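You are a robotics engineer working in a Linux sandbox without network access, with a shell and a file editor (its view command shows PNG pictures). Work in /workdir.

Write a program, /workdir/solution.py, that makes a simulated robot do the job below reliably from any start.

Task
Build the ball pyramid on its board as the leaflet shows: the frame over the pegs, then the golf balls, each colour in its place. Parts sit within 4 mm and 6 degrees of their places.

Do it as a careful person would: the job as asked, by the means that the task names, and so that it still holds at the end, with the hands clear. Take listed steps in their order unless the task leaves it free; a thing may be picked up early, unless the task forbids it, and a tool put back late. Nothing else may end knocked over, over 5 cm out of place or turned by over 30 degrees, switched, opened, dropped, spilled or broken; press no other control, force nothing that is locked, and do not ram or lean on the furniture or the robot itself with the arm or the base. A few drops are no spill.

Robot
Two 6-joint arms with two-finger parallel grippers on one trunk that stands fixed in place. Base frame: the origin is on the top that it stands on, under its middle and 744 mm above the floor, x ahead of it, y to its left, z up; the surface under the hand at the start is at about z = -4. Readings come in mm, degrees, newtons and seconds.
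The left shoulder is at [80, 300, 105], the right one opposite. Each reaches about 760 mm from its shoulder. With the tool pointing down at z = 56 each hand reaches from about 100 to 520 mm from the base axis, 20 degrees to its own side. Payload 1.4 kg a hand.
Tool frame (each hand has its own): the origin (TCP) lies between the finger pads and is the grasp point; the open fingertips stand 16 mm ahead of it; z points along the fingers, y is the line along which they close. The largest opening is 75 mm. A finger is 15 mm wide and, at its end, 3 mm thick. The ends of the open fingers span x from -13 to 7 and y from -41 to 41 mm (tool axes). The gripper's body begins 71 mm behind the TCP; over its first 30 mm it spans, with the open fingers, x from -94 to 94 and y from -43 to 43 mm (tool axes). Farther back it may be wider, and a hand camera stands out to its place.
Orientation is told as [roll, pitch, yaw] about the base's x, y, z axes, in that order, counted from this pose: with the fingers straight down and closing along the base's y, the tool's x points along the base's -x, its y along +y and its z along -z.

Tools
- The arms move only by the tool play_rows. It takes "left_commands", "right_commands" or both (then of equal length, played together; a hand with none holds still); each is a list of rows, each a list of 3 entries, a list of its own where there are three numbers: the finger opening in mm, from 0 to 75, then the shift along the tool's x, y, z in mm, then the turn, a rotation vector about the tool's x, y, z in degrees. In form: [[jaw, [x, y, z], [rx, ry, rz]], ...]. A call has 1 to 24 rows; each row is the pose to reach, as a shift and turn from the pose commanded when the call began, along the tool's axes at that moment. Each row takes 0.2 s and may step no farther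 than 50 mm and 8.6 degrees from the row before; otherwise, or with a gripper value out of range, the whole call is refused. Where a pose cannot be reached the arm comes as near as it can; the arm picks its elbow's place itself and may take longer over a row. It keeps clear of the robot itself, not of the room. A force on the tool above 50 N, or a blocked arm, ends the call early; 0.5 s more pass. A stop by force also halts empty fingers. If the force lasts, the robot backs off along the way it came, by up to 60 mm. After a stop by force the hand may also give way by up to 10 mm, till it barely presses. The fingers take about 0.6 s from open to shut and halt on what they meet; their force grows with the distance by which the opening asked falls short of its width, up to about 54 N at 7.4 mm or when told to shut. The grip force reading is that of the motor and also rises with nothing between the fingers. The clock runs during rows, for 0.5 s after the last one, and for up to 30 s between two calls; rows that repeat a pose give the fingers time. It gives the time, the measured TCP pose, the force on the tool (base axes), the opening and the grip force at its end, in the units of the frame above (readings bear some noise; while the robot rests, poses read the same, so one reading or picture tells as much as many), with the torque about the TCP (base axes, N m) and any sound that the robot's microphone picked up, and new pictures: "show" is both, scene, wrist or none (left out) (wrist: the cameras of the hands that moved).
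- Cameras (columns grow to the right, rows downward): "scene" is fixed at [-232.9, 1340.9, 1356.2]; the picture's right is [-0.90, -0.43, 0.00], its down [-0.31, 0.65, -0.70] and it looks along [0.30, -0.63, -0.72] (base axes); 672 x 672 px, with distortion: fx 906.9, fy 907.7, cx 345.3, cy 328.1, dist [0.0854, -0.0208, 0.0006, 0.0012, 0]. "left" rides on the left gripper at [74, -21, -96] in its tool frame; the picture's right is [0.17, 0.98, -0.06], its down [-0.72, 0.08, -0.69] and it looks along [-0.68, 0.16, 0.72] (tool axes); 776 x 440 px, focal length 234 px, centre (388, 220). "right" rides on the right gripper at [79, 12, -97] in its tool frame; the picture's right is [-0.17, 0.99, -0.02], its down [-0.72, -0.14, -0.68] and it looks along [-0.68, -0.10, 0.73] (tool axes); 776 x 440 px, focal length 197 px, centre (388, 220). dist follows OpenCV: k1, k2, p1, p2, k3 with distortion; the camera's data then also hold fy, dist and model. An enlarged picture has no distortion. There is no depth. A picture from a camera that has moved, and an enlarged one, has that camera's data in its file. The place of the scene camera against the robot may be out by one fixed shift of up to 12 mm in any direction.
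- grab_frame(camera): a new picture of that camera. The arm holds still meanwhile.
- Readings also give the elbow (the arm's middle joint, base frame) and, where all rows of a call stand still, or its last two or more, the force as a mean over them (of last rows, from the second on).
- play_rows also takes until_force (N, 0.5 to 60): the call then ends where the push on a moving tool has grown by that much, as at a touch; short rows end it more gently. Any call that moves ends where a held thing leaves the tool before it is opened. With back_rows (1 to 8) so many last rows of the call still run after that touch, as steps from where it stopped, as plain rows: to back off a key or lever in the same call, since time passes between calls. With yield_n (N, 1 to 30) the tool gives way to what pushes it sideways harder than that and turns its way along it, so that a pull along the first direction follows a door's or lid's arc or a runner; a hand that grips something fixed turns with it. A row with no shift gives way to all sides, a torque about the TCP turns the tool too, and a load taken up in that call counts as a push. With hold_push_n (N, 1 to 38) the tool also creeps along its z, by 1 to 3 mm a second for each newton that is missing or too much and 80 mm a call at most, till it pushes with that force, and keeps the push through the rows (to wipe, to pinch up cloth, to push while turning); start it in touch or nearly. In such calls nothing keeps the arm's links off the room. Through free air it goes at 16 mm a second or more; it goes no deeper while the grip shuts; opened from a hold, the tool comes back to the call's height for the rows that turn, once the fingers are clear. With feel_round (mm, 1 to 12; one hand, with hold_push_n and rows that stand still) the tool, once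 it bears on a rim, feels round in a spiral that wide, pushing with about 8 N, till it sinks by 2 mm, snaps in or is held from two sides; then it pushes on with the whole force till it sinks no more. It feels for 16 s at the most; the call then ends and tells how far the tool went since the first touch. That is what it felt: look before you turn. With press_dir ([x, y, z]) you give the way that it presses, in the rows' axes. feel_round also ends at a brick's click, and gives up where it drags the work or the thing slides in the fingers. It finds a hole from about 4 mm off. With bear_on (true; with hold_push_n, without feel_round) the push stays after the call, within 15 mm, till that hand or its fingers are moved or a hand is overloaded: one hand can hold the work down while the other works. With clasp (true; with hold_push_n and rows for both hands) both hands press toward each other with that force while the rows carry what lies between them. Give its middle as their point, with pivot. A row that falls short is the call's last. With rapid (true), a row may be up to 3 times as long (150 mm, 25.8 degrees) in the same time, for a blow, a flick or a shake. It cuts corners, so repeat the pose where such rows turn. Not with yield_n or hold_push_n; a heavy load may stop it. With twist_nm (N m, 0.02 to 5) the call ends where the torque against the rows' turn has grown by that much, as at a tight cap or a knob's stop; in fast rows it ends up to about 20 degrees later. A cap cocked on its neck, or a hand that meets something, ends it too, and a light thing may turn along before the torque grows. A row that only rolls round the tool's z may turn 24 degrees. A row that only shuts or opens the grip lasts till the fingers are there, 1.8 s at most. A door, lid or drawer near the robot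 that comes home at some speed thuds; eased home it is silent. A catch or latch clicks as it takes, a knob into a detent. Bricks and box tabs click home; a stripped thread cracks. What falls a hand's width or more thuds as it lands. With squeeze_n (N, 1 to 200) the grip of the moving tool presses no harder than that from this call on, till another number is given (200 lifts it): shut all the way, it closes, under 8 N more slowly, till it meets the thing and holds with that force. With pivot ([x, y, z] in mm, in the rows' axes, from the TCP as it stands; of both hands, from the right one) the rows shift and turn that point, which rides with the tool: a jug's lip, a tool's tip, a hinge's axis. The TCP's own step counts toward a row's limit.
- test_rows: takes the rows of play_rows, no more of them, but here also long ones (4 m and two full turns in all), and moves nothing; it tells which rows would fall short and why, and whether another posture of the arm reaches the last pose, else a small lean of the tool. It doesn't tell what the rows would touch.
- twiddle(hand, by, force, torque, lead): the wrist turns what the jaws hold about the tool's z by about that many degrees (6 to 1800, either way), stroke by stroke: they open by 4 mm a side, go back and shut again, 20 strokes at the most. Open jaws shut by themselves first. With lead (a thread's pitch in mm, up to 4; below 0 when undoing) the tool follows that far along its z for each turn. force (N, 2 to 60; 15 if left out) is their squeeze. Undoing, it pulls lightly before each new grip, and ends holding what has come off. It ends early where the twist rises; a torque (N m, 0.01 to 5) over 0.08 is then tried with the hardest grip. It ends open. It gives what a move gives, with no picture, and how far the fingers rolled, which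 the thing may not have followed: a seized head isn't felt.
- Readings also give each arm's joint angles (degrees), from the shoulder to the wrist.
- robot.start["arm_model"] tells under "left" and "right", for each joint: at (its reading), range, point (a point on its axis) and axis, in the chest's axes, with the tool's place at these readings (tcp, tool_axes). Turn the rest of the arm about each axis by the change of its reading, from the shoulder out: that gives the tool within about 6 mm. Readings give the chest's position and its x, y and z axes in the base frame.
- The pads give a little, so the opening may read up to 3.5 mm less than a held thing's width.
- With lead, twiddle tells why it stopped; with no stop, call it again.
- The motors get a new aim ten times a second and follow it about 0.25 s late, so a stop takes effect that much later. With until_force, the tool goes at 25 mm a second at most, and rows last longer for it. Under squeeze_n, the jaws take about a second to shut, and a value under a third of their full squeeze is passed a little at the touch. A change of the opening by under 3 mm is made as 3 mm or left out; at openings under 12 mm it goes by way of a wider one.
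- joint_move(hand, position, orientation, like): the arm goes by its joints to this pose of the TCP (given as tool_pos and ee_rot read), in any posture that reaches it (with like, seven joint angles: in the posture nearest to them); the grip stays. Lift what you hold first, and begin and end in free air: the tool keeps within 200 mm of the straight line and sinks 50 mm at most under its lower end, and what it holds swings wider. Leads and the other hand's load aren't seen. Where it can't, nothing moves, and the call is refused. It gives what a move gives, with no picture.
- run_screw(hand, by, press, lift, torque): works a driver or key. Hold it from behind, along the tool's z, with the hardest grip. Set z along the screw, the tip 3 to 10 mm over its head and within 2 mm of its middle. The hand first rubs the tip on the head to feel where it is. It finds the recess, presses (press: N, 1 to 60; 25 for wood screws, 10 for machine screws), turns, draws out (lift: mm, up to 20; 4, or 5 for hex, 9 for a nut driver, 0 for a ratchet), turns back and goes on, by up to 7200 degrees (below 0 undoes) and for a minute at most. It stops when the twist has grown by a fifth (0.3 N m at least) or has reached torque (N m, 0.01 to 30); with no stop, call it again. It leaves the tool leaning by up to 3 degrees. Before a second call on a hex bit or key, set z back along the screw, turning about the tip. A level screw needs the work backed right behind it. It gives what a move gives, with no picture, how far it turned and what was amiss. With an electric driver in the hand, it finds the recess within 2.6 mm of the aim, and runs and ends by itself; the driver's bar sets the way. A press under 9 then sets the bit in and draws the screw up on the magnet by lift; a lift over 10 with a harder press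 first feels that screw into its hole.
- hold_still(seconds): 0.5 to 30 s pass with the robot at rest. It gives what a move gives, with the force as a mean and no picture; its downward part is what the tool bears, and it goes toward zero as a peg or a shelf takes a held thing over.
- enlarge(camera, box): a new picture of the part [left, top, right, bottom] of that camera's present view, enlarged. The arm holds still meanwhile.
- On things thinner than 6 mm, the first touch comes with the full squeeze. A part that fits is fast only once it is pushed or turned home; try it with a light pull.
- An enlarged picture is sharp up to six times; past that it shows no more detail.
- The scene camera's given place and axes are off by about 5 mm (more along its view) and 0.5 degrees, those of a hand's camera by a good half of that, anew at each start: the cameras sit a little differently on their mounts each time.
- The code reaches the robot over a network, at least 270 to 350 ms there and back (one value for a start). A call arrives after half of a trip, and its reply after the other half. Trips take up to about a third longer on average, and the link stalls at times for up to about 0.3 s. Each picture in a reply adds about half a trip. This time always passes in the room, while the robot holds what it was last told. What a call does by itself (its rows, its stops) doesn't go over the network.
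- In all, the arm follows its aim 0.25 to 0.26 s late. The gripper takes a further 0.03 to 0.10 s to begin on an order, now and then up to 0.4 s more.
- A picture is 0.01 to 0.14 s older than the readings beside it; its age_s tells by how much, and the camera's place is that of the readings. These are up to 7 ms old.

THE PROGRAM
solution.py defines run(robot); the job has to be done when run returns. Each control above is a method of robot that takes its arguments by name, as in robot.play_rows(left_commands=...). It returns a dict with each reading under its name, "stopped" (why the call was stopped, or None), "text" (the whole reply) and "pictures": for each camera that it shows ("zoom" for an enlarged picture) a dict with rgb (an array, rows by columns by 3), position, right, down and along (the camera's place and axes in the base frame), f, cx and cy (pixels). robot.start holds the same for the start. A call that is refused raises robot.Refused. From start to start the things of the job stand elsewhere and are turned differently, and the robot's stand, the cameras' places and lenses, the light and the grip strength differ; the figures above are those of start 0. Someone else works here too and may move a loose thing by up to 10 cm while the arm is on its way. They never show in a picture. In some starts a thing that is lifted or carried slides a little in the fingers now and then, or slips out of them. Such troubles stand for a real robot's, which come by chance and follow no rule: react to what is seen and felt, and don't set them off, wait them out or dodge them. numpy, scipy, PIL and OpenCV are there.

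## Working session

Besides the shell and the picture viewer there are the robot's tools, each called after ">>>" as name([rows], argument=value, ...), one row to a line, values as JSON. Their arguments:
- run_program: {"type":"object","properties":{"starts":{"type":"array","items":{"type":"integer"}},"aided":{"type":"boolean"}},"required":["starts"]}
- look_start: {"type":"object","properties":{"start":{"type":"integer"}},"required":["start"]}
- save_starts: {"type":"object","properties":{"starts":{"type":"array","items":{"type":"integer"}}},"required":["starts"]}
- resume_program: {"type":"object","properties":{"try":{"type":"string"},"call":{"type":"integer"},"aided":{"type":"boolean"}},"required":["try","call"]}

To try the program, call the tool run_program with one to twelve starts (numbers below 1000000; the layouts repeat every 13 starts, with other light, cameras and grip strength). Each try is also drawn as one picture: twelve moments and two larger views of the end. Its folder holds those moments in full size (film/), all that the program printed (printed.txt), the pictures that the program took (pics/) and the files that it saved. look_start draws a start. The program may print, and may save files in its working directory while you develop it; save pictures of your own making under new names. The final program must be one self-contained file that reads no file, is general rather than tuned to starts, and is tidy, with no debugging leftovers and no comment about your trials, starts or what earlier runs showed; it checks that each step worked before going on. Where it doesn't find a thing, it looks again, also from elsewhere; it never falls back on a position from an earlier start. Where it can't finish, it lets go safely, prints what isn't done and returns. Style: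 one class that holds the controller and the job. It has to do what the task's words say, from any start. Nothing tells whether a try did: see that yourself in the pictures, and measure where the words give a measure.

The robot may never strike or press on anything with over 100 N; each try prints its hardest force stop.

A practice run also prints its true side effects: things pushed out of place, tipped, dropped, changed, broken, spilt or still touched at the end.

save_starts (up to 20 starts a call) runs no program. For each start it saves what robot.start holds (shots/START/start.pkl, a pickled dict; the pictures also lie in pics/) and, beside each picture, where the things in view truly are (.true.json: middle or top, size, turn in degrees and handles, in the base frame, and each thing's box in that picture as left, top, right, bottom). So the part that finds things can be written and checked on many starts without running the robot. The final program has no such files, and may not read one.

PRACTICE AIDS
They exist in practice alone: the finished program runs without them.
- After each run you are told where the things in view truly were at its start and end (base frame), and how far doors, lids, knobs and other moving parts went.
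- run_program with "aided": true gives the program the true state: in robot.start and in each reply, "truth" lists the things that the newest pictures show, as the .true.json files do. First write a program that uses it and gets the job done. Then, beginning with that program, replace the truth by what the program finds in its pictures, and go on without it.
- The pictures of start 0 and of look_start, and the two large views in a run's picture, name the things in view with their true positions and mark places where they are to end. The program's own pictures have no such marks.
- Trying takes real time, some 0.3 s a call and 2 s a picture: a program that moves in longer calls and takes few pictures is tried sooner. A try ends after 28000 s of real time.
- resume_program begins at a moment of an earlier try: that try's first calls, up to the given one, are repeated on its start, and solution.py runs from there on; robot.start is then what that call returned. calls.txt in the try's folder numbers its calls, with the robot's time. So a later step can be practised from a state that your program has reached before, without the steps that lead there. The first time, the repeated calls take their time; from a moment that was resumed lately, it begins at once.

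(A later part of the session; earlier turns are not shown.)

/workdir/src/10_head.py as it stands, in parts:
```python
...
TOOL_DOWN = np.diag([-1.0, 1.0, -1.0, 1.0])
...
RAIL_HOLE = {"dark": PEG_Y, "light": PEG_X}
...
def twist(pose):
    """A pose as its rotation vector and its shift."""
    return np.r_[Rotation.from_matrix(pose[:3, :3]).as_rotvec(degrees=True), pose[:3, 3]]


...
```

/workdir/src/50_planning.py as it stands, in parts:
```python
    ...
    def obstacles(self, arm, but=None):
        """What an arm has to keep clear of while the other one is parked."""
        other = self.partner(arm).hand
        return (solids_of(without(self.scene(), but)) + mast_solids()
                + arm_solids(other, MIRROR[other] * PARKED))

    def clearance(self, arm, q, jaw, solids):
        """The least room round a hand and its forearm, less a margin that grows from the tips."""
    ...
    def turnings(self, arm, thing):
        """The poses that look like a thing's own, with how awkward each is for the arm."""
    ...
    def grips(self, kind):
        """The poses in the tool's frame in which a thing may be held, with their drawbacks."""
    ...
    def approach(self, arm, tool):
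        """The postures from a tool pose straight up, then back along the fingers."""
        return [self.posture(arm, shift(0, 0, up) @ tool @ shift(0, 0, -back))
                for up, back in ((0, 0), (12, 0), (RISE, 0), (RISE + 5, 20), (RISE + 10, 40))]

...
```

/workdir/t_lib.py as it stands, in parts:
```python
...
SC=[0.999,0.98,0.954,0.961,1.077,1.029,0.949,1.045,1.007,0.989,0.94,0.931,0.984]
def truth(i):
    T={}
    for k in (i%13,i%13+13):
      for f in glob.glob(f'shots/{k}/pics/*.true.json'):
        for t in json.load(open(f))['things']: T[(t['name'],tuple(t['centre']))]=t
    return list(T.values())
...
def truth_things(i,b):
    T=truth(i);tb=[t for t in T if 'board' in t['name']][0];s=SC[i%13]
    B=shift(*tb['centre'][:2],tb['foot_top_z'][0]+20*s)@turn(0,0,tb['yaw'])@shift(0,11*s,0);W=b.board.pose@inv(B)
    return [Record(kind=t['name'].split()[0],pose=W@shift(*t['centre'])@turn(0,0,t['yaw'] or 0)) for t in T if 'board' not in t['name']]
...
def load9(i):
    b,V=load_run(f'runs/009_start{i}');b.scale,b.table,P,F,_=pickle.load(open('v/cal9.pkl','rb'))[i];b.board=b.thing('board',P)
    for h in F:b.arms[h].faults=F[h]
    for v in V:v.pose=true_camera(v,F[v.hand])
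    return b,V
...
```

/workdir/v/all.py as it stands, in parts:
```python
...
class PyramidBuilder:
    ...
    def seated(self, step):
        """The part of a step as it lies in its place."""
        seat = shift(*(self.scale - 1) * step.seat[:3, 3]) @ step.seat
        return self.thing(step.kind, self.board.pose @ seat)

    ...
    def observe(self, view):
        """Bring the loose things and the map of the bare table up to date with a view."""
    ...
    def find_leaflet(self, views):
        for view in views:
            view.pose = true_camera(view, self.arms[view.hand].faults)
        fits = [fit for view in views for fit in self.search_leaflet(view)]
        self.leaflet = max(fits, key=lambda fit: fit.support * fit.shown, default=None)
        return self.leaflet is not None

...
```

```bash
cd /workdir && cat src/50_planning.py src/60_job.py; cat dev.py x1.py t_lib.py t_plan.py
```

```text
    # ------------------------------------------------------------ planning

    def bearing(self, arm, point):
        x, y = point[:2] - SHOULDER[:2] * [1, SIDE[arm.hand]]
        return np.degrees(np.arctan2(y, x))

    def obstacles(self, arm, but=None):
        """What an arm has to keep clear of while the other one is parked."""
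        other = self.partner(arm).hand
        return (solids_of(without(self.scene(), but)) + mast_solids()
                + arm_solids(other, MIRROR[other] * PARKED))

    def clearance(self, arm, q, jaw, solids):
        """The least room round a hand and its forearm, less a margin that grows from the tips."""
        frames = arm_frames(arm.hand, q + joint_error(arm.faults, q))
        _, elbow, wrist, palm, tool = foot_error(arm.hand, arm.faults) @ frames
        camera = apply(arm.lens.mount, corners((-14, 14), (-14, 14), (-32, -4)))
        local = np.vstack([gripper_points(round(jaw)), camera, camera * [0.5, 1, 1] - [0, 0, 15]])
        hand, margin = apply(tool, local), 0.05 * (FINGERTIP - local[:, 2])
        links = np.vstack([np.linspace(elbow[:3, 3], wrist[:3, 3], 5),
                           apply(palm, [(0, 0, 0), (-60, 0, 0)])])
        gaps = distance(np.vstack([hand, links]), solids) - np.r_[margin, np.full(len(links), 50)]
        own = distance(hand, arm_solids(arm.hand, q)[:3]) - margin
        floor = 3 * (hand[:, 2] - self.table - margin)
        return min(gaps.min(), own.min(), floor.min())

    def route(self, arm, goal):
        """Postures that lead to the goal, drawn up and in as far as it takes to pass clear."""
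        def room(q):
            gaps = [distance(points, solids).min() - radius
                    for points, radius in map(core, self.carried(arm, q))]
            return min(gaps + [self.clearance(arm, q, max(arm.jaw, arm.width), solids)])

        def drawn_in(q, part):
            return q + part * (PARKED - q) * [0, 1, 1, 1, 1, 0]

        solids, ends = self.obstacles(arm), (arm.aim, goal)
        known = [(self.tool(arm, q)[:3, 3], room(q)) for q in ends]
        routes = []
        for parts in sorted(itertools.product((0, 0.25, 0.55, 1), repeat=2), key=sum):
            knots = [ends[0], *map(drawn_in, ends, parts), goal]
            spare = np.inf
            for a, b in zip(knots, knots[1:]):
                for q in np.linspace(a, b, 2 + int(abs((b - a) / [1, 1, 1, 2, 2, 3]).max() / 5))[1:]:
                    here = self.tool(arm, q)[:3, 3]
                    need = min(30, *(gap - 4 + 0.15 * norm(here - end) for end, gap in known))
                    spare = min(spare, room(q) - need)
            routes.append((spare, knots[1:]))
            if spare >= 0:
                break
        spare, knots = max(routes, key=lambda route: route[0])
        return knots if spare > -20 else None

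    def transfer(self, arm, goal):
        if norm(goal - arm.aim) < 0.01:
            return True
        knots = self.route(arm, goal)
        note('  NO ROUTE', arm.aim, goal) if not knots else None  #DEV
        return bool(knots) and self.move(arm, knots)

    def park(self, arm):
        return self.transfer(arm, MIRROR[arm.hand] * PARKED)

    def travel(self, arm, goal, jaw=None):
        """Park the other arm, then take this one to a posture, and its empty fingers to jaw."""
        arm.jaw = arm.jaw if arm.held or jaw is None else jaw
        return self.park(self.partner(arm)) and self.transfer(arm, goal)

    def turnings(self, arm, thing):
        """The poses that look like a thing's own, with how awkward each is for the arm."""
        if thing.kind in RAIL_HOLE:
            return [(0, thing.pose), (0, thing.pose @ turn(0, 0, 180))]
        facing = shift(*thing.pose[:3, 3]) @ turn(0, 0, self.bearing(arm, thing.pose[:3, 3]))
        angles = corners((-35, -20, -8, 4, 15, 25, 35, 45, 53, 60), (-22, 0, 22),
                         np.arange(-112.5, 113, 7.5))
        return [(abs(lean - 15) / 15 + abs(aside) / 20 + abs(roll) / 90,
                 facing @ turn(0, -lean, 0) @ turn(aside, 0, 0) @ turn(0, 0, roll))
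                for lean, aside, roll in angles]

    def grips(self, kind):
        """The poses in the tool's frame in which a thing may be held, with their drawbacks."""
        if kind in BALL_COLOURS:
            return [(0, shift(-2, 0, 7) @ TOOL_DOWN)]
        grips = []
        for lean, along in corners((-25, -12, 0, 12, 25, 38), (-25, 0, 15, 28, 42)):
            tips = gripper_points(0) @ turn(0, -lean, 0)[2, :3]
            tool = shift(-along * self.scale, 0, tips.max() + 2.5 - self.scale * RAIL_HIGH / 2)
            grips.append((abs(lean + 3) / 12 + abs(along - 28) / 12,
                          inv(tool @ turn(0, -lean, 0) @ TOOL_DOWN)))
        return sorted(grips, key=lambda grip: grip[0])

    def approach(self, arm, tool):
        """The postures from a tool pose straight up, then back along the fingers."""
        return [self.posture(arm, shift(0, 0, up) @ tool @ shift(0, 0, -back))
                for up, back in ((0, 0), (12, 0), (RISE, 0), (RISE + 5, 20), (RISE + 10, 40))]

    def reach(self, arm, thing, grip, solids, placing):
        """The best way for an arm to take or leave a thing in its pose with this grip, or None."""
        width = 2 * core(thing)[1]
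        drops = (1.5, 3.5, 6) if placing and thing.kind in BALL_COLOURS else (0,)
        jaws = ((0, width + 6),) if placing else ((0, width + 16), (3, width + 8))
        options = [(awkward + narrow + drop / 2, shift(0, 0, drop) @ pose @ inv(grip), jaw)
                   for awkward, pose in self.turnings(arm, thing)
                   for drop in drops for narrow, jaw in jaws]
        nearby = [part for part in solids if distance(thing.pose[:3, 3], [part]) < 90]
        best = Record(cost=np.inf)
        for cost, tool, jaw in sorted(options, key=lambda option: option[0]):
            if cost >= best.cost:
                break
            if joint_room(self.posture(arm, tool)) < 1:
                continue
            room = distance(apply(tool, gripper_points(round(jaw))), nearby).min()
            if room < 0 or cost + ROOM - room >= best.cost:
                continue
            postures = self.approach(arm, tool)
            slack = min(map(joint_room, postures))
            points, radius = core(moved(thing, self.tool(arm, postures[3]) @ grip))
            room = min(ROOM, slack, distance(points, nearby).min() - radius)
            for q in postures:
                if room > 0 and cost + ROOM - room < best.cost:
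                    room = min(room, self.clearance(arm, q, jaw, solids))
            if room > 0 and cost + ROOM - room < best.cost:
                best = Record(cost=cost + ROOM - room, tool=tool, jaw=jaw, hover=postures[-1])
        return best if best.cost < np.inf else None

    def plan(self, thing, goal):
        """The best arm and grip to carry a thing to a goal in one go, or None."""
        best = Record(cost=np.inf)
        for arm in self.arms.values():
            solids = self.obstacles(arm, thing)
            far = [norm(end.pose[:2, 3] - SHOULDER[:2] * [1, SIDE[arm.hand]]) for end in (thing, goal)]
            for cost, grip in self.grips(thing.kind):
                if cost < best.cost and max(far) < 730:
                    taking = self.reach(arm, thing, grip, solids, placing=False)
                    leaving = taking and self.reach(arm, goal, grip, solids, placing=True)
                    if leaving and cost + taking.cost + leaving.cost < best.cost:
                        best = Record(cost=cost + taking.cost + leaving.cost, arm=arm, grip=grip,
                                      thing=thing, goal=goal)
        return best if best.cost < np.inf else None

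    # ------------------------------------------------------------ picking and placing

    def holds(self, arm):
        """Whether the fingers are still kept apart by the thing that they took."""
        if arm.held and not -6 < arm.width - 2 * core(arm.held)[1] < 3:
            arm.held = None
        return arm.held is not None

    def pick(self, arm, thing, grip):
        """Look at a thing from close by, grip it and lift it."""
        for looks in range(4):
            way = self.reach(arm, thing, grip, self.obstacles(arm, thing), placing=False)
            if way and looks and abs(way.hover - arm.aim).max() < 9:
                break
            if not (way and looks < 3 and self.travel(arm, way.hover, way.jaw)):
                return False
            view = self.look(arm)
            was = thing.pose  #DEV
            self.observe(view)
            note('  hover', thing.kind, 'seen', thing.view is view, thing.pose[:3, 3], 'moved', (thing.pose - was)[:3, 3], 'sup %.2f' % thing.support, thing.shown, 'truth', truth_off(thing))  #DEV
            if thing.view is not view:
                self.loose = without(self.loose, thing)
                return False
        arm.jaw = way.jaw
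        reached = (self.glide(arm, shift(0, 0, RISE) @ way.tool, 3) < 5
                   and self.glide(arm, way.tool, 1.5) < 4)
        if reached:
            self.set_jaw(arm, 0)
            arm.held = moved(thing, grip)
            note('  width', arm.width, 2 * core(thing)[1], (self.tool(arm) - way.tool)[:3, 3])  #DEV
            if self.holds(arm):
                self.loose = without(self.loose, thing)
            else:
                self.set_jaw(arm, way.jaw)
        self.move(arm, self.approach(arm, way.tool)[1:], pace=0.5)
        return self.holds(arm)

    def measure_load(self, arm, view):
        """Correct the pose of the held thing in the fingers."""
        view.load = []
        spread = (0.1, 0.1, 0.1, 4, 2, 4) if arm.held.kind in BALL_COLOURS else (0.7, 5, 0.7, 8, 2, 4)
        fits = [self.fit(view, self.carried(arm), [], spread, reach, 3) for reach in (5, 10, 20)]
        fit = max(fits, key=lambda fit: fit.support)
        note('  load', twist(inv(arm.held.pose) @ inv(self.tool(arm)) @ fit.pose), np.array([f.support for f in fits]), fit.shown)  #DEV
        if fit.support > 0.5:
            arm.held.pose = inv(self.tool(arm)) @ fit.pose
        view.load = self.carried(arm)
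        return fit.support > 0.5

    def locate_board(self, view):
        """Correct the board's pose from a view that shows a part of it."""
        fit = self.fit(view, self.pyramid(), self.loose, (0.3, 0.3, 2, 5, 5, 1.5), 7, 3)
        note('  board', twist(inv(self.board.pose) @ fit.pose), 'sup %.2f' % fit.support, fit.shown)  #DEV
        if fit.support > 0.6 and fit.shown > 60:
            self.board = fit
        return self.board is fit

    def place(self, arm, step):
        """Set the held part into its place on the board."""
        for looks in range(4):
            way = self.reach(arm, self.seated(step), arm.held.pose, self.obstacles(arm), placing=True)
            if way and looks and abs(way.hover - arm.aim).max() < 9:
                break
            if not (way and looks < 3 and self.travel(arm, way.hover)):
                return False
            view = self.look(arm)
            if not (self.holds(arm) and self.measure_load(arm, view) and self.locate_board(view)):
                return False
        note('  way', way.cost, way.hover)  #DEV
        seat = inv(self.board.pose) @ way.tool @ arm.held.pose
        for _ in range(3):
            self.glide(arm, shift(0, 0, RISE) @ self.board.pose @ seat @ inv(arm.held.pose), 1.2)
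            view = self.look(arm)
            if not (self.holds(arm) and self.measure_load(arm, view) and self.locate_board(view)):
                return False
            off = core(self.carried(arm)[0])[0] - core(moved(arm.held, self.board.pose @ seat))[0]
            note('  off', off[0], off[-1])  #DEV
            if norm(off[:, :2], axis=1).max() < 1.5:
                break
        tool = self.board.pose @ seat @ inv(arm.held.pose)
        self.glide(arm, tool, 1.5)
        view = self.look(arm)  #DEV
        self.measure_load(arm, view), self.locate_board(view)  #DEV
        off = core(self.carried(arm)[0])[0] - core(moved(arm.held, self.board.pose @ seat))[0]  #DEV
        note('  down', off[0], off[-1])  #DEV
        self.set_jaw(arm, way.jaw)
        arm.held = None
        self.move(arm, self.approach(arm, tool)[1:], pace=0.5)
        step.done = True
        view = self.look(arm)
        self.locate_board(view)
        fit = self.confirm(view, self.seated(step))  #DEV
        note('  placed', fit and (twist(inv(self.seated(step).pose) @ fit.pose), fit.support), 'truth', truth_off(self.seated(step)), truth_off(moved(self.board, self.board.pose @ shift(0, -11 * self.scale, 0.5))))  #DEV
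        return True


import pickle, time, traceback
np.set_printoptions(precision=2, suppress=True, linewidth=200)
class Logger:
    def __init__(s, robot):
        s.r = robot; s.start = robot.start; s.Refused = robot.Refused; s.log = [('start', {}, s.strip(robot.start))]; s.last = robot.start
    def strip(s, r):
        r = dict(r); r['pictures'] = {k: {a: b for a, b in p.items() if a != 'rgb'} for k, p in (r.get('pictures') or {}).items()}; return r
    def __getattr__(s, name):
        def call(**kw):
            r = getattr(s.r, name)(**kw); s.log.append((name, kw, s.strip(r))); s.last = r; return r
        return call
LOG = None
def note(*a):
    with open('notes.txt', 'a') as f: print('[%d %.0fs]' % (len(LOG.log) - 1, LOG.last.get('time', 0)), *a, file=f)
def run(robot):
    global LOG
    LOG = Logger(robot)
    try:
        main(LOG)
    except Exception:
        print(traceback.format_exc()[-900:]); note(traceback.format_exc())
    finally:
        pickle.dump(LOG.log, open('log.pkl', 'wb'))
def truth_off(t):
    T = [np.array(x['centre']) - t.pose[:3, 3] for x in LOG.last.get('truth') or [] if t.kind in x['name']]
    return min(T, key=norm).round(1) if T else None
def main(robot):
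    b = PyramidBuilder(robot)
    print(b.learn_scene(0), ''.join(sorted(t.kind[0] for t in b.loose)))
import glob
open('v/all.py','w').write(''.join(open(f).read() for f in sorted(glob.glob('src/*.py'))))
exec(compile(''.join(open(f).read() for f in sorted(glob.glob('src/*.py'))),'v/all.py','exec'))
def note(*a): pass
def truth_off(t): return None
import pickle,time,sys,json
np.set_printoptions(precision=2,suppress=True,linewidth=200)
SC=[0.999,0.98,0.954,0.961,1.077,1.029,0.949,1.045,1.007,0.989,0.94,0.931,0.984]
def truth(i):
    T={}
    for k in (i%13,i%13+13):
      for f in glob.glob(f'shots/{k}/pics/*.true.json'):
        for t in json.load(open(f))['things']: T[(t['name'],tuple(t['centre']))]=t
    return list(T.values())
def load8(i):
    b=PyramidBuilder(Record(start=pickle.load(open(f'shots/{i}/start.pkl','rb'))));V=[]
    for h,r,c in pickle.load(open(f'runs/008_start{i}/log.pkl','rb'))[:8]:
        b.take_readings(r);V.append(b.view_of(b.arms[h],c))
    return b,V
def load8c(i):
    b,V=load8(i);b.scale,b.table,P,F=pickle.load(open('v/cal8.pkl','rb'))[i];b.board=b.thing('board',P)
    for h in F:b.arms[h].faults=F[h]
    for v in V:v.pose=true_camera(v,F[v.hand])
    return b,V
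def truth_things(i,b):
    T=truth(i);tb=[t for t in T if 'board' in t['name']][0];s=SC[i%13]
    B=shift(*tb['centre'][:2],tb['foot_top_z'][0]+20*s)@turn(0,0,tb['yaw'])@shift(0,11*s,0);W=b.board.pose@inv(B)
    return [Record(kind=t['name'].split()[0],pose=W@shift(*t['centre'])@turn(0,0,t['yaw'] or 0)) for t in T if 'board' not in t['name']]
def draw(b,v,things,zoom=1,text=None):
    im=np.uint8(np.clip(cv2.cvtColor(v.lab,cv2.COLOR_Lab2BGR)*255,0,255));im=cv2.resize(im,None,fx=zoom,fy=zoom,interpolation=cv2.INTER_CUBIC)
    for t in things:
        E=outline(t,v.pose[:3,3])[:,:3];ok=b.in_sight(v,E,things)
        for p in (project(v,E[ok])+.5)*zoom: cv2.circle(im,(int(p[0]),int(p[1])),0 if zoom<2 else 1,(255,255,0) if t.kind!='white' else (0,0,255),-1)
        if hasattr(t,'label'): p=project(v,t.pose[:3,3])*zoom;cv2.putText(im,t.label,(int(p[0])+8,int(p[1])),0,.4,(0,255,255),1)
    if text: cv2.putText(im,text,(4,14),0,.5,(0,255,255),1)
    return im
def sheet(ims,cols,name='v/a.png'):
    ims=list(ims)+[ims[0]*0]*(-len(ims)%cols);cv2.imwrite(name,np.vstack([np.hstack(ims[i:i+cols]) for i in range(0,len(ims),cols)]))
def load_log(d):
    L=pickle.load(open(d+'/log.pkl','rb'));P={k:sorted(glob.glob(f'{d}/pics/*_{k}.png'),key=lambda f:int(f.split('/')[-1].split('_')[0])) for k in ('left','right','scene','zoom')}
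    for _,_,r in L:
        for k,p in r['pictures'].items(): p['file']=P[k].pop(0) if P[k] else None
    return L
def with_pics(d,n,r):
    r=dict(r);r['pictures']={k:dict(p,rgb=cv2.imread(p['file'])[:,:,::-1].copy()) for k,p in r['pictures'].items()};return r
def load_run(d,upto=9999):
    L=load_log(d);b=PyramidBuilder(Record(start=with_pics(d,0,L[0][2])));V=[]
    for n,(name,kw,r) in enumerate(L[:upto]):
        if n and r['pictures']:
            b.take_readings(r)
            for h,c in with_pics(d,n,r)['pictures'].items():
                v=b.view_of(b.arms[h],c);v.n=n;V.append(v)
    return b,V
def load9(i):
    b,V=load_run(f'runs/009_start{i}');b.scale,b.table,P,F,_=pickle.load(open('v/cal9.pkl','rb'))[i];b.board=b.thing('board',P)
    for h in F:b.arms[h].faults=F[h]
    for v in V:v.pose=true_camera(v,F[v.hand])
    return b,V
def angles(b,arm,tool):
    z=turn(0,0,-b.bearing(arm,tool[:3,3]))@tool
    return '%3.0f %3.0f %4.0f'%(np.degrees(np.arcsin(z[0,2])),np.degrees(np.arcsin(z[1,2])),b.posture(arm,tool)[5])
from t_lib import *
for i in map(int,sys.argv[1:]):
    b,V=load9(i);b.find_leaflet(V[:8])
    for v in V: b.observe(v)
    print(i,''.join(sorted(t.kind[0] for t in b.loose)))
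    for st in b.steps:
        t0=time.time();c=[t for t in b.loose if t.kind==st.kind];P=[b.plan(t,b.seated(st)) for t in c]
        p=min(filter(None,P),key=lambda p:p.cost,default=None);o=''
        if p:
            s=b.obstacles(p.arm,p.thing);w1=b.reach(p.arm,p.thing,p.grip,s,False);w2=b.reach(p.arm,p.goal,p.grip,s,True)
            o='%s %s pick %.1f %s place %.1f %s drop %.1f'%(p.arm.hand,p.thing.pose[:2,3].round(),w1.cost,angles(b,p.arm,w1.tool),w2.cost,angles(b,p.arm,w2.tool),(w2.tool@p.grip-p.goal.pose)[2,3])
        print('  ',st.kind,[p and round(float(p.cost),1) for p in P],o or [t.pose[:2,3].round() for t in c],'%.1fs'%(time.time()-t0))
        st.done=True
        if c: b.loose=without(b.loose,p.thing if p else c[0])
```

View /workdir/start0/pics/000_scene.png

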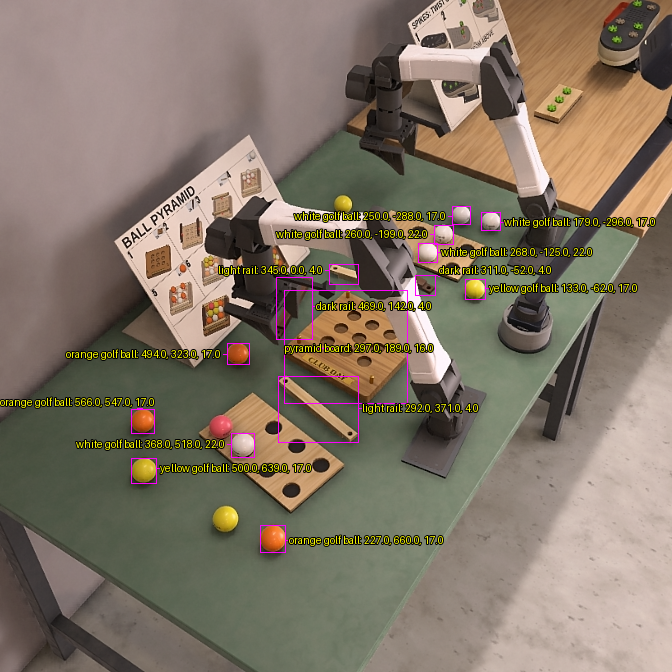

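```bash
cd /workdir && cat > t_x.py <<'E'
from t_lib import *
for i in range(13):
    T=truth(i)
    print(i, SC[i], [(t['name'][:5],t['centre'][:2],t['yaw']) for t in T if 'ball' not in t['name']])
E
python3 t_x.py; time python3 t_plan.py 13 9
```

```text
0 0.999 [('pyram', [297.0, 189.0], 169.0), ('dark ', [469.0, 142.0], -84.0), ('light', [345.0, 0.0], 1.0), ('dark ', [311.0, -52.0], 170.0), ('light', [292.0, 371.0], 160.0)]
1 0.98 [('pyram', [345.0, -126.0], -85.0), ('dark ', [109.0, -126.0], -88.0), ('light', [452.0, -319.0], 173.0), ('dark ', [286.0, 88.0], 6.0), ('light', [285.0, 37.0], 179.0)]
2 0.954 [('pyram', [298.0, 186.0], -94.0), ('dark ', [348.0, 336.0], -9.0), ('light', [192.0, 49.0], -3.0), ('dark ', [284.0, 441.0], -4.0), ('light', [301.0, -13.0], -4.0)]
3 0.961 [('pyram', [280.0, 253.0], -97.0), ('dark ', [342.0, 13.0], -19.0), ('light', [232.0, 106.0], -9.0), ('dark ', [426.0, 447.0], -12.0), ('light', [390.0, 398.0], -23.0)]
4 1.077 [('pyram', [294.0, -269.0], -90.0), ('dark ', [300.0, -109.0], -9.0), ('light', [408.0, -55.0], -174.0), ('dark ', [337.0, -428.0], 10.0), ('light', [356.0, -498.0], -6.0)]
5 1.029 [('pyram', [257.0, 302.0], -101.0), ('dark ', [306.0, 450.0], -14.0), ('light', [300.0, 106.0], -25.0), ('dark ', [330.0, 495.0], -11.0), ('light', [253.0, 47.0], -5.0)]
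6 0.949 [('pyram', [303.0, -251.0], -177.0), ('dark ', [335.0, -116.0], 3.0), ('light', [428.0, -412.0], 15.0), ('dark ', [353.0, -26.0], 7.0), ('light', [293.0, -495.0], 11.0)]
7 1.045 [('pyram', [255.0, 229.0], -88.0), ('dark ', [343.0, 383.0], -13.0), ('light', [270.0, 82.0], -3.0), ('dark ', [285.0, 445.0], -3.0), ('light', [260.0, 11.0], -4.0)]
8 1.007 [('pyram', [282.0, -275.0], -99.0), ('dark ', [295.0, -101.0], -16.0), ('light', [184.0, -430.0], 171.0), ('dark ', [129.0, 135.0], 75.0), ('light', [314.0, -489.0], -4.0)]
9 0.989 [('pyram', [236.0, -200.0], -88.0), ('dark ', [233.0, -56.0], -6.0), ('light', [248.0, -373.0], 4.0), ('dark ', [227.0, -2.0], -9.0), ('light', [290.0, -417.0], 2.0)]
10 0.94 [('pyram', [275.0, 206.0], -83.0), ('dark ', [326.0, 44.0], -23.0), ('light', [273.0, 357.0], -8.0), ('dark ', [281.0, 402.0], -10.0), ('light', [313.0, -35.0], -11.0)]
11 0.931 [('pyram', [342.0, -273.0], -90.0), ('dark ', [327.0, -95.0], 12.0), ('light', [367.0, -419.0], 9.0), ('dark ', [323.0, -21.0], 7.0), ('light', [361.0, -463.0], 7.0)]
12 0.984 [('pyram', [263.0, 290.0], -82.0), ('dark ', [241.0, 449.0], -5.0), ('light', [228.0, 100.0], 175.0), ('dark ', [283.0, 485.0], -7.0), ('light', [249.0, 30.0], 7.0)]
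13 ddllloooopwwwwwyyyy
   dark [None, None] [array([469., 143.]), array([309., -53.])] 0.4s
   dark [None] [array([309., -53.])] 0.2s
   light [11.0, 10.7, 8.5] right [ 399. -725.] pick 0.7  16 -18  -51 place 5.5   6 -24  -82 drop 0.0 1.1s
   light [11.0, 10.7] left [293. 370.] pick 5.0   1   1  -34 place 5.5   0   0   -2 drop 0.0 0.9s
   white [5.8, 6.7, 2.2, 2.2, 2.8] left [ 266. -124.] pick 0.0  15   0    0 place 2.2  15  -0    0 drop 3.5 3.6s
   white [4.3, 5.2, 3.3, 2.2] right [ 257. -203.] pick 0.1  15  -0   -8 place 2.2  15  -0   -4 drop 3.5 3.2s
   white [7.8, 8.7, 2.2] left [369. 517.] pick 0.0  15   0   -0 place 2.2  15   0    0 drop 3.5 4.2s
   white [8.3, 9.2] right [ 244. -285.] pick 2.2  -8   0   -2 place 6.2  23 -22  -53 drop 6.0 4.9s
   white [7.4] right [ 173. -293.] pick 3.0   4  -0  -22 place 4.3  35   0   -5 drop 6.0 2.6s
   orange [8.5, 9.8, 8.5, 9.2] left [495. 324.] pick 0.0  15  -0   -0 place 8.5  15  -0  -12 drop 3.5 5.0s
   orange [11.9, 10.1, 10.8] left [227. 663.] pick 0.0  15  -0   -1 place 10.1  15  -0  -36 drop 6.0 4.4s
   orange [10.9, 10.3] left [567. 548.] pick 0.7  25  -0   -0 place 9.6  15  -0  -19 drop 3.5 3.6s
   orange [13.0] right [ 521. -115.] pick 0.7  25   0   -4 place 12.4  35  -0  -25 drop 6.0 2.7s
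   yellow [5.0, 5.1, 5.0, 5.6] left [132. -62.] pick 0.0  15  -0    0 place 5.0  15   0   13 drop 6.0 4.4s
   yellow [5.1, 6.0, 6.7] right [ 515. -207.] pick 0.0  15  -0   -3 place 5.1  35   0    2 drop 6.0 4.0s
   yellow [4.4, 5.0] left [318. 663.] pick 0.0  15   0   -1 place 4.4  15   0   13 drop 6.0 1.3s
   yellow [11.8] left [502. 640.] pick 0.7  25  -0   -1 place 11.1   4   0   46 drop 6.0 1.9s
   pink [5.2] left [428. 503.] pick 0.0  15  -0   -0 place 5.2  15   0   13 drop 6.0 1.1s
9 ddlloooopwwwwwyyyy
   dark [14.0, 9.3] right [233. -55.] pick 3.1  -4  12  -52 place 5.5 -12   1   -1 drop 0.0 1.2s
   dark [13.6] right [227.  -1.] pick 7.8   1   0  107 place 5.5   0   0  -42 drop -0.0 0.6s
   light [None, None] [array([ 249., -372.]), array([ 291., -416.])] 0.3s
   light [None] [array([ 291., -416.])] 0.1s
   white [3.7, 2.3, 2.4, 2.3, 2.6] right [ 425. -266.] pick 0.0  15   0    1 place 2.3  15  -0    0 drop 3.5 2.5s
   white [3.7, 2.4, 2.3, 2.6] right [ 432. -398.] pick 0.0  15   0    1 place 2.3  15  -0    0 drop 3.5 2.0s
   white [5.0, 3.7, 3.9] right [  95. -534.] pick 0.1  15   0    3 place 3.6   4   0   50 drop 3.5 2.2s
   white [4.1, 3.1] right [ 549. -451.] pick 0.3  15  -0  -26 place 2.7   4   0   19 drop 3.5 1.6s
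   white [4.1] right [  -0. -184.] pick 1.4   4   0   43 place 2.7   4  -0  -18 drop 3.5 1.9s
   orange [16.9, 11.9, 11.0, 9.0] right [ 339. -653.] pick 0.0  15   0    2 place 9.0  15  -0  -43 drop 1.5 7.4s
   orange [18.2, 13.1, 12.2] right [530. 143.] pick 2.0  45   0   -0 place 10.2  15  -0  -43 drop 3.5 6.8s
   orange [10.4, 10.5] left [239. 298.] pick 0.9   4   0   15 place 9.5  25   0   31 drop 3.5 5.7s
   orange [10.9] left [ 69. 145.] pick 1.0   4   0   18 place 9.9  15   0   37 drop 3.5 3.1s
   yellow [4.6, 5.0, 4.6, 5.1] right [392.  -3.] pick 0.0  15   0    0 place 4.6  15  -0  -12 drop 6.0 3.7s
   yellow [5.6, 5.2, 5.7] right [ 206. -671.] pick 0.0  15  -0    2 place 5.2  15  -0  -11 drop 6.0 3.2s
   yellow [6.2, 6.2] right [ 122. -439.] pick 0.3  15  -0  -18 place 5.8   4  -0 -102 drop 6.0 3.1s
   yellow [10.0] right [103. -18.] pick 0.4  15  -0  -33 place 9.6  15   0    6 drop 6.0 2.9s
   pink [6.9] left [340. 261.] pick 0.0  15   0    3 place 6.9  35  -0   -4 drop 6.0 2.2s
real	2m19.587s
user	2m23.196s
sys	0m1.054s
```

```bash
cd /workdir && cat > t_x.py <<'E'
from t_lib import *
for i,k in ((13,0),(9,2),(9,3)):
    b,V=load9(i)
    st=b.steps[k];g=b.seated(st);print(i,st.kind,g.pose[:3,3])
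    for s in b.steps[:k]: s.done=True
    for arm in b.arms.values():
      S=b.obstacles(arm)
      for c,grip in b.grips(st.kind):
        for _,pose in b.turnings(arm,g):
            tool=pose@inv(grip);P=b.approach(arm,tool)
            jr=min(map(joint_room,P))
            if jr>-12: print('  ',arm.hand,twist(grip@TOOL_DOWN)[[1,3]].round(),P[0].round(),'jr %.0f'%jr,np.array([b.clearance(arm,q,26,S) for q in P]).round())
E
python3 t_x.py | awk 'NR%2==1' | head -120
```

```text
13 dark [206.05 195.25  25.58]
   left [  0. -28.] [-32. -20. 140.  59.  -0. 110.] jr 7 [ 2. 14. 29. 54. 74.]
   left [-12. -30.] [-21. -21. 145.  55. -12. 100.] jr 13 [ 2. 14. 29. 54. 67.]
   left [ 12. -25.] [-42. -14. 135.  65.  10. 121.] jr -6 [ 2. 14. 29. 54. 71.]
   left [  0. -15.] [-28. -21. 141.  59.  -0. 106.] jr 9 [ 2. 14. 29. 54. 75.]
   left [  0. -42.] [-36. -18. 139.  58.  -0. 115.] jr 2 [ 2. 14. 29. 47. 67.]
   left [-25. -30.] [ -9. -19. 148.  51. -25.  88.] jr 14 [ 2. 14. 29. 53. 59.]
   left [-12. -17.] [-16. -22. 145.  56. -12.  95.] jr 12 [ 2. 14. 29. 54. 68.]
   left [-12. -43.] [-25. -21. 144.  53. -12. 104.] jr 13 [ 2. 14. 29. 49. 66.]
   left [ 12. -12.] [-38. -16. 136.  65.  11. 118.] jr -3 [ 2. 14. 29. 54. 78.]
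   left [ 12. -39.] [-26. -22. 141.  58. -12. -75.] jr 10 [ 2. 14. 29. 46. 64.]
   left [0. 0.] [-48. -12. 135.  57.  -0. -53.] jr 12 [ 2. 14. 29. 54. 80.]
   left [-25. -18.] [-58.   5. 129.  65.  17. -41.] jr 4 [ 3. 15. 30. 53. 62.]
   left [-25. -43.] [-53.   0. 134.  63.  18. -46.] jr 5 [ 3. 15. 30. 51. 69.]
   left [-12.  -2.] [-55.  -4. 131.  60.   8. -46.] jr 8 [ 2. 15. 30. 54. 74.]
   left [ 38. -15.] [ -4. -20. 142.  62. -37. -99.] jr 3 [ 2. 14. 29. 50. 60.]
   left [ 25. -33.] [-13. -23. 142.  61. -25. -89.] jr 6 [ 2. 14. 29. 45. 60.]
   left [12.  2.] [-34. -18. 138.  64.  11. 113.] jr 2 [ 2. 14. 29. 54. 78.]
   left [-25.  -5.] [  1. -16. 147.  55. -24.  77.] jr 11 [ 2. 14. 29. 53. 64.]
   left [ 38. -26.] [   1.  -18.  141.   65.  -37. -105.] jr 0 [ 2. 14. 29. 43. 54.]
   left [ 0. 25.] [-14. -22. 142.  60.   0.  92.] jr 8 [ 2. 14. 29. 54. 75.]
   left [-12.  22.] [-59.   0. 127.  61.   8. -42.] jr 8 [ 3. 15. 30. 54. 70.]
   left [12. 27.] [-45. -16. 137.  52. -10. -55.] jr 16 [ 2. 14. 29. 54. 79.]
   left [38.  7.] [-14. -23. 144.  56. -38. -86.] jr 8 [ 2. 14. 29. 50. 64.]
   left [-25.  18.] [  9. -13. 145.  57. -23.  68.] jr 9 [ 2. 14. 29. 49. 67.]
   left [25. 28.] [-38. -14. 136.  70.  22. 119.] jr -6 [ 2. 14. 29. 53. 76.]
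   right [ 12. -25.] [72. 49. 52. 66.  5.  1.] jr -0 [ 2. 14. 29. 54. 71.]
   right [ 25. -20.] [72. 35. 78. 41.  7.  1.] jr 32 [ 2. 14. 29. 53. 66.]
   right [ 38. -15.] [71. 25. 98. 18.  8.  1.] jr 56 [ 2. 14. 29. 50. 60.]
   right [ 25. -33.] [71. 32. 83. 39.  7.  1.] jr 34 [ 2. 14. 29. 45. 60.]
   right [38. -5.] [71. 28. 94. 19.  8.  0.] jr 55 [ 2. 14. 29. 50. 68.]
   right [25.  5.] [72. 42. 67. 46.  7.  1.] jr 27 [ 2. 14. 29. 53. 76.]
   right [38.  7.] [72. 31. 90. 21.  8.  0.] jr 54 [ 2. 14. 29. 50. 71.]
   right [38. 27.] [72. 36. 81. 24.  8. -0.] jr 51 [ 2. 14. 29. 50. 71.]
   left [ 12. -25.] [-60.  71.  13.  87.  -6. -24.] jr -7 [-7.  3. 15. 21. 36.]
   left [ 25. -20.] [-58.  55.  44.  61. -12. -24.] jr 1 [ 2. 14. 29. 53. 69.]
   left [ 38. -15.] [-56.  41.  72.  34. -19. -23.] jr 41 [ 2. 14. 29. 50. 63.]
   left [ 25. -33.] [-57.  50.  52.  57. -13. -25.] jr 13 [ 2. 14. 29. 47. 63.]
   left [38. -5.] [-56.  44.  68.  36. -19. -22.] jr 39 [ 2. 14. 29. 50. 70.]
   left [25.  5.] [-59.  71.  13.  75. -12. -23.] jr -7 [ 1. 12. 24. 46. 67.]
   left [38.  7.] [-57.  47.  62.  38. -18. -21.] jr 36 [ 2. 14. 29. 50. 71.]
   left [38. 27.] [-59.  54.  49.  44. -18. -20.] jr 22 [ 2. 14. 29. 50. 71.]
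   right [  0. -28.] [ 25.   7. 118.  54.   1.  68.] jr 16 [ 2. 14. 29. 54. 78.]
   right [-12. -29.] [ 30.  12. 114.  58.  -9.  62.] jr 12 [ 2. 14. 29. 54. 79.]
   right [ 12. -25.] [ 18.   3. 120.  52.  13.  75.] jr 17 [ 2. 14. 29. 54. 74.]
   right [  0. -15.] [ 27.   8. 117.  54.   1.  66.] jr 16 [ 2. 14. 29. 54. 79.]
   right [  0. -42.] [ 22.   5. 119.  54.   1.  71.] jr 16 [ 2. 14. 29. 49. 71.]
   right [-25. -30.] [ 36.  20. 110.  63. -19.  54.] jr 7 [ 3. 15. 30. 53. 76.]
   right [-12. -17.] [ 33.  13. 113.  58.  -9.  59.] jr 11 [ 3. 15. 30. 54. 79.]
   right [-12. -43.] [ 28.  11. 116.  57. -10.  64.] jr 13 [ 2. 14. 29. 51. 74.]
   right [ 12. -12.] [ 20.   3. 120.  51.  12.  72.] jr 18 [ 2. 14. 29. 54. 79.]
   right [ 25. -20.] [ 10.   1. 123.  51.  26.  82.] jr 17 [ 2. 14. 29. 53. 69.]
   right [ 12. -38.] [ 15.   2. 121.  52.  13.  77.] jr 17 [ 2. 14. 29. 48. 67.]
   right [0. 0.] [ 29.   9. 115.  54.   1.  63.] jr 15 [ 2. 14. 29. 54. 79.]
   right [-25. -18.] [ 38.  21. 108.  64. -19.  52.] jr 6 [ 3. 15. 30. 53. 76.]
   right [-25. -42.] [ 34.  18. 112.  61. -20.  57.] jr 8 [ 3. 15. 30. 53. 76.]
   right [-12.  -2.] [ 35.  15. 110.  59.  -9.  57.] jr 11 [ 3. 15. 30. 54. 79.]
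   right [25. -8.] [  30.   12.  110.   68.  -21. -119.] jr -5 [ 2. 14. 29. 53. 76.]
   right [ 25. -33.] [  34.   15.  107.   70.  -20. -124.] jr -9 [ 2. 14. 29. 47. 63.]
   right [12.  2.] [  20.    5.  118.   59.  -10. -108.] jr 8 [ 2. 14. 29. 54. 79.]
   right [-25.  -5.] [ -2.   6. 127.  47.  26. -85.] jr 21 [ 2. 14. 29. 53. 76.]
   right [38. -5.] [  4.   2. 125.  50.  39.  88.] jr 17 [ 2. 14. 29. 50. 70.]
   right [ 0. 25.] [  7.   2. 123.  53.   1. -95.] jr 16 [ 2. 14. 29. 54. 79.]
   right [25.  5.] [  27.   10.  112.   66.  -21. -117.] jr -3 [ 2. 14. 29. 53. 76.]
   right [-12.  22.] [  0.   3. 125.  51.  13. -87.] jr 18 [ 2. 14. 29. 54. 77.]
   right [12. 27.] [  15.    4.  119.   58.  -11. -103.] jr 11 [ 2. 14. 29. 54. 79.]
   right [38.  7.] [  8.   2. 125.  47.  39.  83.] jr 20 [ 2. 14. 29. 50. 71.]
   right [-25.  18.] [ 43.  27. 100.  68. -17.  47.] jr 2 [ 3. 15. 30. 52. 69.]
   right [25. 28.] [ 20.   2. 121.  46.  25.  70.] jr 23 [ 2. 14. 29. 53. 76.]
   right [38. 27.] [ 13.   1. 125.  43.  38.  77.] jr 24 [ 2. 14. 29. 50. 71.]
   left [ 12. -25.] [-77.  51.  50.  69.  -2.  -8.] jr -6 [ 2. 14. 29. 33. 34.]
   left [ 25. -20.] [-76.  36.  77.  44.  -5.  -7.] jr 29 [ 2. 14. 29. 47. 51.]
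   left [ 38. -15.] [-75.  26.  97.  21.  -8.  -7.] jr 54 [ 2. 14. 29. 50. 63.]
   left [ 25. -33.] [-75.  33.  82.  42.  -5.  -8.] jr 31 [ 2. 14. 29. 47. 60.]
   left [38. -5.] [-75.  28.  93.  22.  -8.  -6.] jr 53 [ 2. 14. 29. 50. 63.]
   left [25.  5.] [-77.  42.  66.  48.  -5.  -7.] jr 25 [ 2. 14. 27. 31. 35.]
   left [38.  7.] [-76.  32.  89.  24.  -8.  -6.] jr 51 [ 2. 14. 29. 47. 53.]
   left [38. 27.] [-76.  37.  80.  27.  -7.  -5.] jr 49 [ 2. 14. 27. 33. 39.]
   right [  0. -28.] [ 50. -26. 144.  60.   1.  43.] jr 9 [ 2. 14. 25. 32. 39.]
   right [-12. -29.] [ 57. -15. 140.  62.  -5.  35.] jr 6 [ 3. 15. 21. 25. 29.]
   right [  0. -15.] [  35.  -34.  148.   64.    1. -122.] jr -5 [ 1.  2.  7. 19. 32.]
   right [  0. -42.] [ 46. -29. 145.  61.   1.  47.] jr 8 [ 2. 13. 17. 28. 38.]
   right [-25. -30.] [ 62.  -2. 136.  66. -11.  28.] jr 3 [ 3. 10. 12. 16. 20.]
   right [-12. -17.] [ 59. -12. 138.  62.  -5.  33.] jr 7 [ 3. 15. 18. 23. 27.]
   right [-12. -43.] [ 54. -17. 142.  63.  -6.  38.] jr 6 [ 3. 15. 24. 28. 33.]
   right [ 25. -20.] [ 22. -42. 150.  61.  24.  69.] jr 6 [ 1.  4.  8. 16. 27.]
   right [0. 0.] [  29.  -37.  149.   66.    1. -116.] jr 1 [ 1.  2.  7. 18. 32.]
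   right [-25. -18.] [  1. -38. 157.  59.  26. -89.] jr 6 [-1. -3. -1. -1.  7.]
   right [-25. -42.] [  16.  -40.  158.   54.   25. -105.] jr 11 [ 2. -1. -2. -1.  4.]
   right [-12.  -2.] [ 11. -40. 153.  64.  13. -99.] jr 5 [-2. -2.  0.  9. 20.]
   right [ 38. -15.] [  1. -40. 152.  67.  39.  92.] jr -3 [-3. -2.  2.  6. 17.]
   right [ 25. -33.] [ 14. -42. 150.  65.  25.  77.] jr 3 [-2.  0.  3. 13. 24.]
   right [-25.  -5.] [ -7. -36. 156.  62.  25. -79.] jr 4 [-1. -3. -3. -0. 10.]
   right [38. -5.] [  8. -42. 152.  63.  39.  82.] jr 1 [-1.  0.  5.  9. 18.]
   right [ 0. 25.] [  16.  -39.  150.   68.    1. -104.] jr 2 [-1. -1.  4. 16. 29.]
   right [25.  5.] [ 34. -40. 149.  55.  22.  55.] jr 12 [ 2.  9. 15. 24. 37.]
   right [-12.  22.] [ 65.  -4. 131.  61.  -4.  27.] jr 8 [ 3. 15. 20. 25. 29.]
   right [12. 27.] [ 54. -26. 143.  52.   9.  38.] jr 16 [ 2. 12. 16. 25. 33.]
   right [-25.  18.] [-20. -31. 155.  65.  23. -65.] jr 2 [-2. -1.  0.  5. 15.]
   right [25. 28.] [ 43. -37. 149.  49.  20.  46.] jr 18 [ 2.  9.  9. 16. 28.]
```

```bash
cd /workdir && cat > t_x.py <<'E'
from t_lib import *
for i in (13,9,14,16,17,18,7,8):
    b,V=load9(i);b.find_leaflet(V[:8])
    for v in V: b.observe(v)
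    T=truth_things(i,b)
    print(i,'table',round(b.table,1),'true',[t['foot_top_z'] for t in truth(i) if 'board' in t['name']][:2],''.join(sorted(t.kind[0] for t in b.loose)))
    for t in b.loose:
        if t.kind in RAIL_HOLE:
            o=min((x.pose[:3,3]-t.pose[:3,3] for x in T if x.kind==t.kind),key=norm)
            print('   ',t.kind,t.pose[:3,3],'z-nom %.1f'%(t.pose[2,3]-b.table-8*b.scale),'tilt',np.degrees(t.pose[2,:2]),'sup %.2f'%t.support,'rng %.0f'%t.range,t.view.hand,t.view.n,o)
E
python3 t_x.py
```

```text
13 table -2.4 true [[-4.0, 36.0]] ddllloooopwwwwwyyyy
    light [344.52  -0.9    4.23] z-nom -1.3 tilt [ 0.08 -0.55] sup 0.84 rng 289 left 41 [-0.2   0.83  1.37]
    light [293.18 370.1    4.67] z-nom -0.9 tilt [-0.08 -1.48] sup 0.68 rng 359 left 36 [-1.93  0.82  0.93]
    dark [468.72 142.83   1.49] z-nom -4.1 tilt [-0.18 -1.69] sup 0.83 rng 298 left 48 [-0.43 -0.88  4.11]
    dark [308.76 -53.08   2.47] z-nom -3.1 tilt [0.61 0.08] sup 0.88 rng 247 right 24 [1.57 1.01 3.12]
    light [ 399.08 -724.87    5.55] z-nom -0.0 tilt [-0.04  0.06] sup 0.60 rng 483 right 20 [-54.76 724.8    0.04]
9 table -2.7 true [[-4.0, 37.0]] ddlloooopwwwwwyyyy
    light [ 249.01 -371.57    3.18] z-nom -2.1 tilt [ 0.07 -1.65] sup 0.96 rng 324 left 40 [-1.92  0.02  2.2 ]
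    light [ 291.23 -416.44    1.81] z-nom -3.4 tilt [-0.04 -1.9 ] sup 0.91 rng 360 left 40 [-2.4   0.65  3.57]
    dark [226.96  -0.74   3.12] z-nom -2.1 tilt [-0.27 -1.11] sup 0.82 rng 283 left 42 [1.35 0.31 2.26]
    dark [232.58 -55.34   4.6 ] z-nom -0.7 tilt [ 0.53 -1.2 ] sup 0.87 rng 277 left 42 [1.4  0.87 0.78]
14 table -2.5 true [[-4.0, 36.0]] ddloooopwwwwwyyyy
    dark [286.52  89.45   3.19] z-nom -2.1 tilt [-0.19  0.4 ] sup 0.75 rng 241 left 43 [ 0.83 -0.33  2.3 ]
    dark [ 109.58 -126.73    2.78] z-nom -2.6 tilt [-0.14  0.15] sup 0.91 rng 297 left 37 [0.07 2.44 2.71]
    light [285.82  38.82   4.03] z-nom -1.3 tilt [-0.2   0.18] sup 0.95 rng 235 left 43 [ 0.36 -0.7   1.46]
16 table -5.0 true [[-7.0, 32.0]] ddlloooopwwwwwyyyy
    light [231.51 102.66   1.4 ] z-nom -1.3 tilt [ 0.19 -1.36] sup 0.90 rng 282 left 38 [1.21 0.04 1.57]
    dark [341.13   9.86   1.98] z-nom -0.7 tilt [ 0.34 -0.37] sup 0.77 rng 276 left 38 [2.29 0.68 0.99]
    light [387.52 395.42   1.53] z-nom -1.1 tilt [-0.23 -1.55] sup 1.00 rng 240 left 42 [0.95 0.49 1.43]
    dark [424.4  445.3    2.67] z-nom 0.0 tilt [0.02 0.22] sup 0.72 rng 404 left 8 [-0.31 -0.12  0.3 ]
17 table -2.2 true [[-4.0, 40.0]] ddlloooopwwwwwyyyy
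    light [409.08 -53.63   5.57] z-nom -0.8 tilt [-0.12  2.24] sup 0.96 rng 272 left 48 [ 1.33 -1.03  1.21]
    dark [ 300.45 -107.      4.71] z-nom -1.7 tilt [-0.1   0.41] sup 0.85 rng 250 left 48 [ 1.33 -0.37  2.07]
    dark [ 334.75 -427.5     2.28] z-nom -4.1 tilt [-0.34 -1.04] sup 0.84 rng 354 right 27 [0.27 0.71 4.5 ]
    light [ 355.33 -495.05    5.18] z-nom -1.2 tilt [-0.06  0.5 ] sup 0.92 rng 384 right 27 [-2.14 -1.95  1.6 ]
18 table -1.8 true [[-4.0, 38.0]] ddlloooopwwwwwyyyy
    light [252.24  47.26   6.53] z-nom 0.1 tilt [0.06 0.62] sup 0.96 rng 289 right 24 [-1.16  0.46 -0.3 ]
    light [299.3  106.38   4.39] z-nom -2.1 tilt [-0.05 -0.2 ] sup 0.86 rng 264 left 44 [-0.8   0.01  1.83]
    dark [305.35 451.09   3.39] z-nom -3.1 tilt [ 0.21 -1.14] sup 0.82 rng 318 left 49 [ 1.57 -0.76  2.83]
    dark [329.9  496.73   2.13] z-nom -4.3 tilt [-0.03 -1.11] sup 0.74 rng 337 left 49 [ 1.34 -1.57  4.1 ]
7 table -3.3 true [[-5.0, 38.0]] ddlloooopwwwwwyyyy
    light [271.21  83.6    2.44] z-nom -2.7 tilt [-0.25 -1.69] sup 0.99 rng 273 left 45 [ 0.03 -0.76  2.38]
    light [260.61  11.43   5.58] z-nom 0.4 tilt [0.2  1.01] sup 0.99 rng 295 right 28 [ 1.12  0.34 -0.77]
    dark [284.84 445.95   2.15] z-nom -3.0 tilt [ 0.19 -0.15] sup 0.93 rng 373 left 35 [-1.11 -0.01  2.66]
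    dark [341.24 386.47   1.38] z-nom -3.8 tilt [-0.05 -0.83] sup 0.84 rng 332 left 39 [ 0.92 -2.14  3.44]
8 table -6.4 true [[-10.0, 31.0]] ddlloooopwwwwwyyyy
    dark [295.34 -99.1   -1.58] z-nom -3.3 tilt [0.66 0.27] sup 0.85 rng 237 left 48 [-1.63 -0.16  3.24]
    dark [129.73 139.76  -0.17] z-nom -1.9 tilt [0.06 0.36] sup 0.87 rng 401 left 40 [-2.02 -3.02  1.83]
    light [ 181.32 -427.57    0.54] z-nom -1.2 tilt [-0.1   2.55] sup 0.64 rng 282 right 26 [ 1.39 -0.68  1.12]
    light [ 309.59 -488.96   -0.71] z-nom -2.4 tilt [0.4  0.76] sup 0.94 rng 358 left 45 [3.12 1.7  2.37]
```

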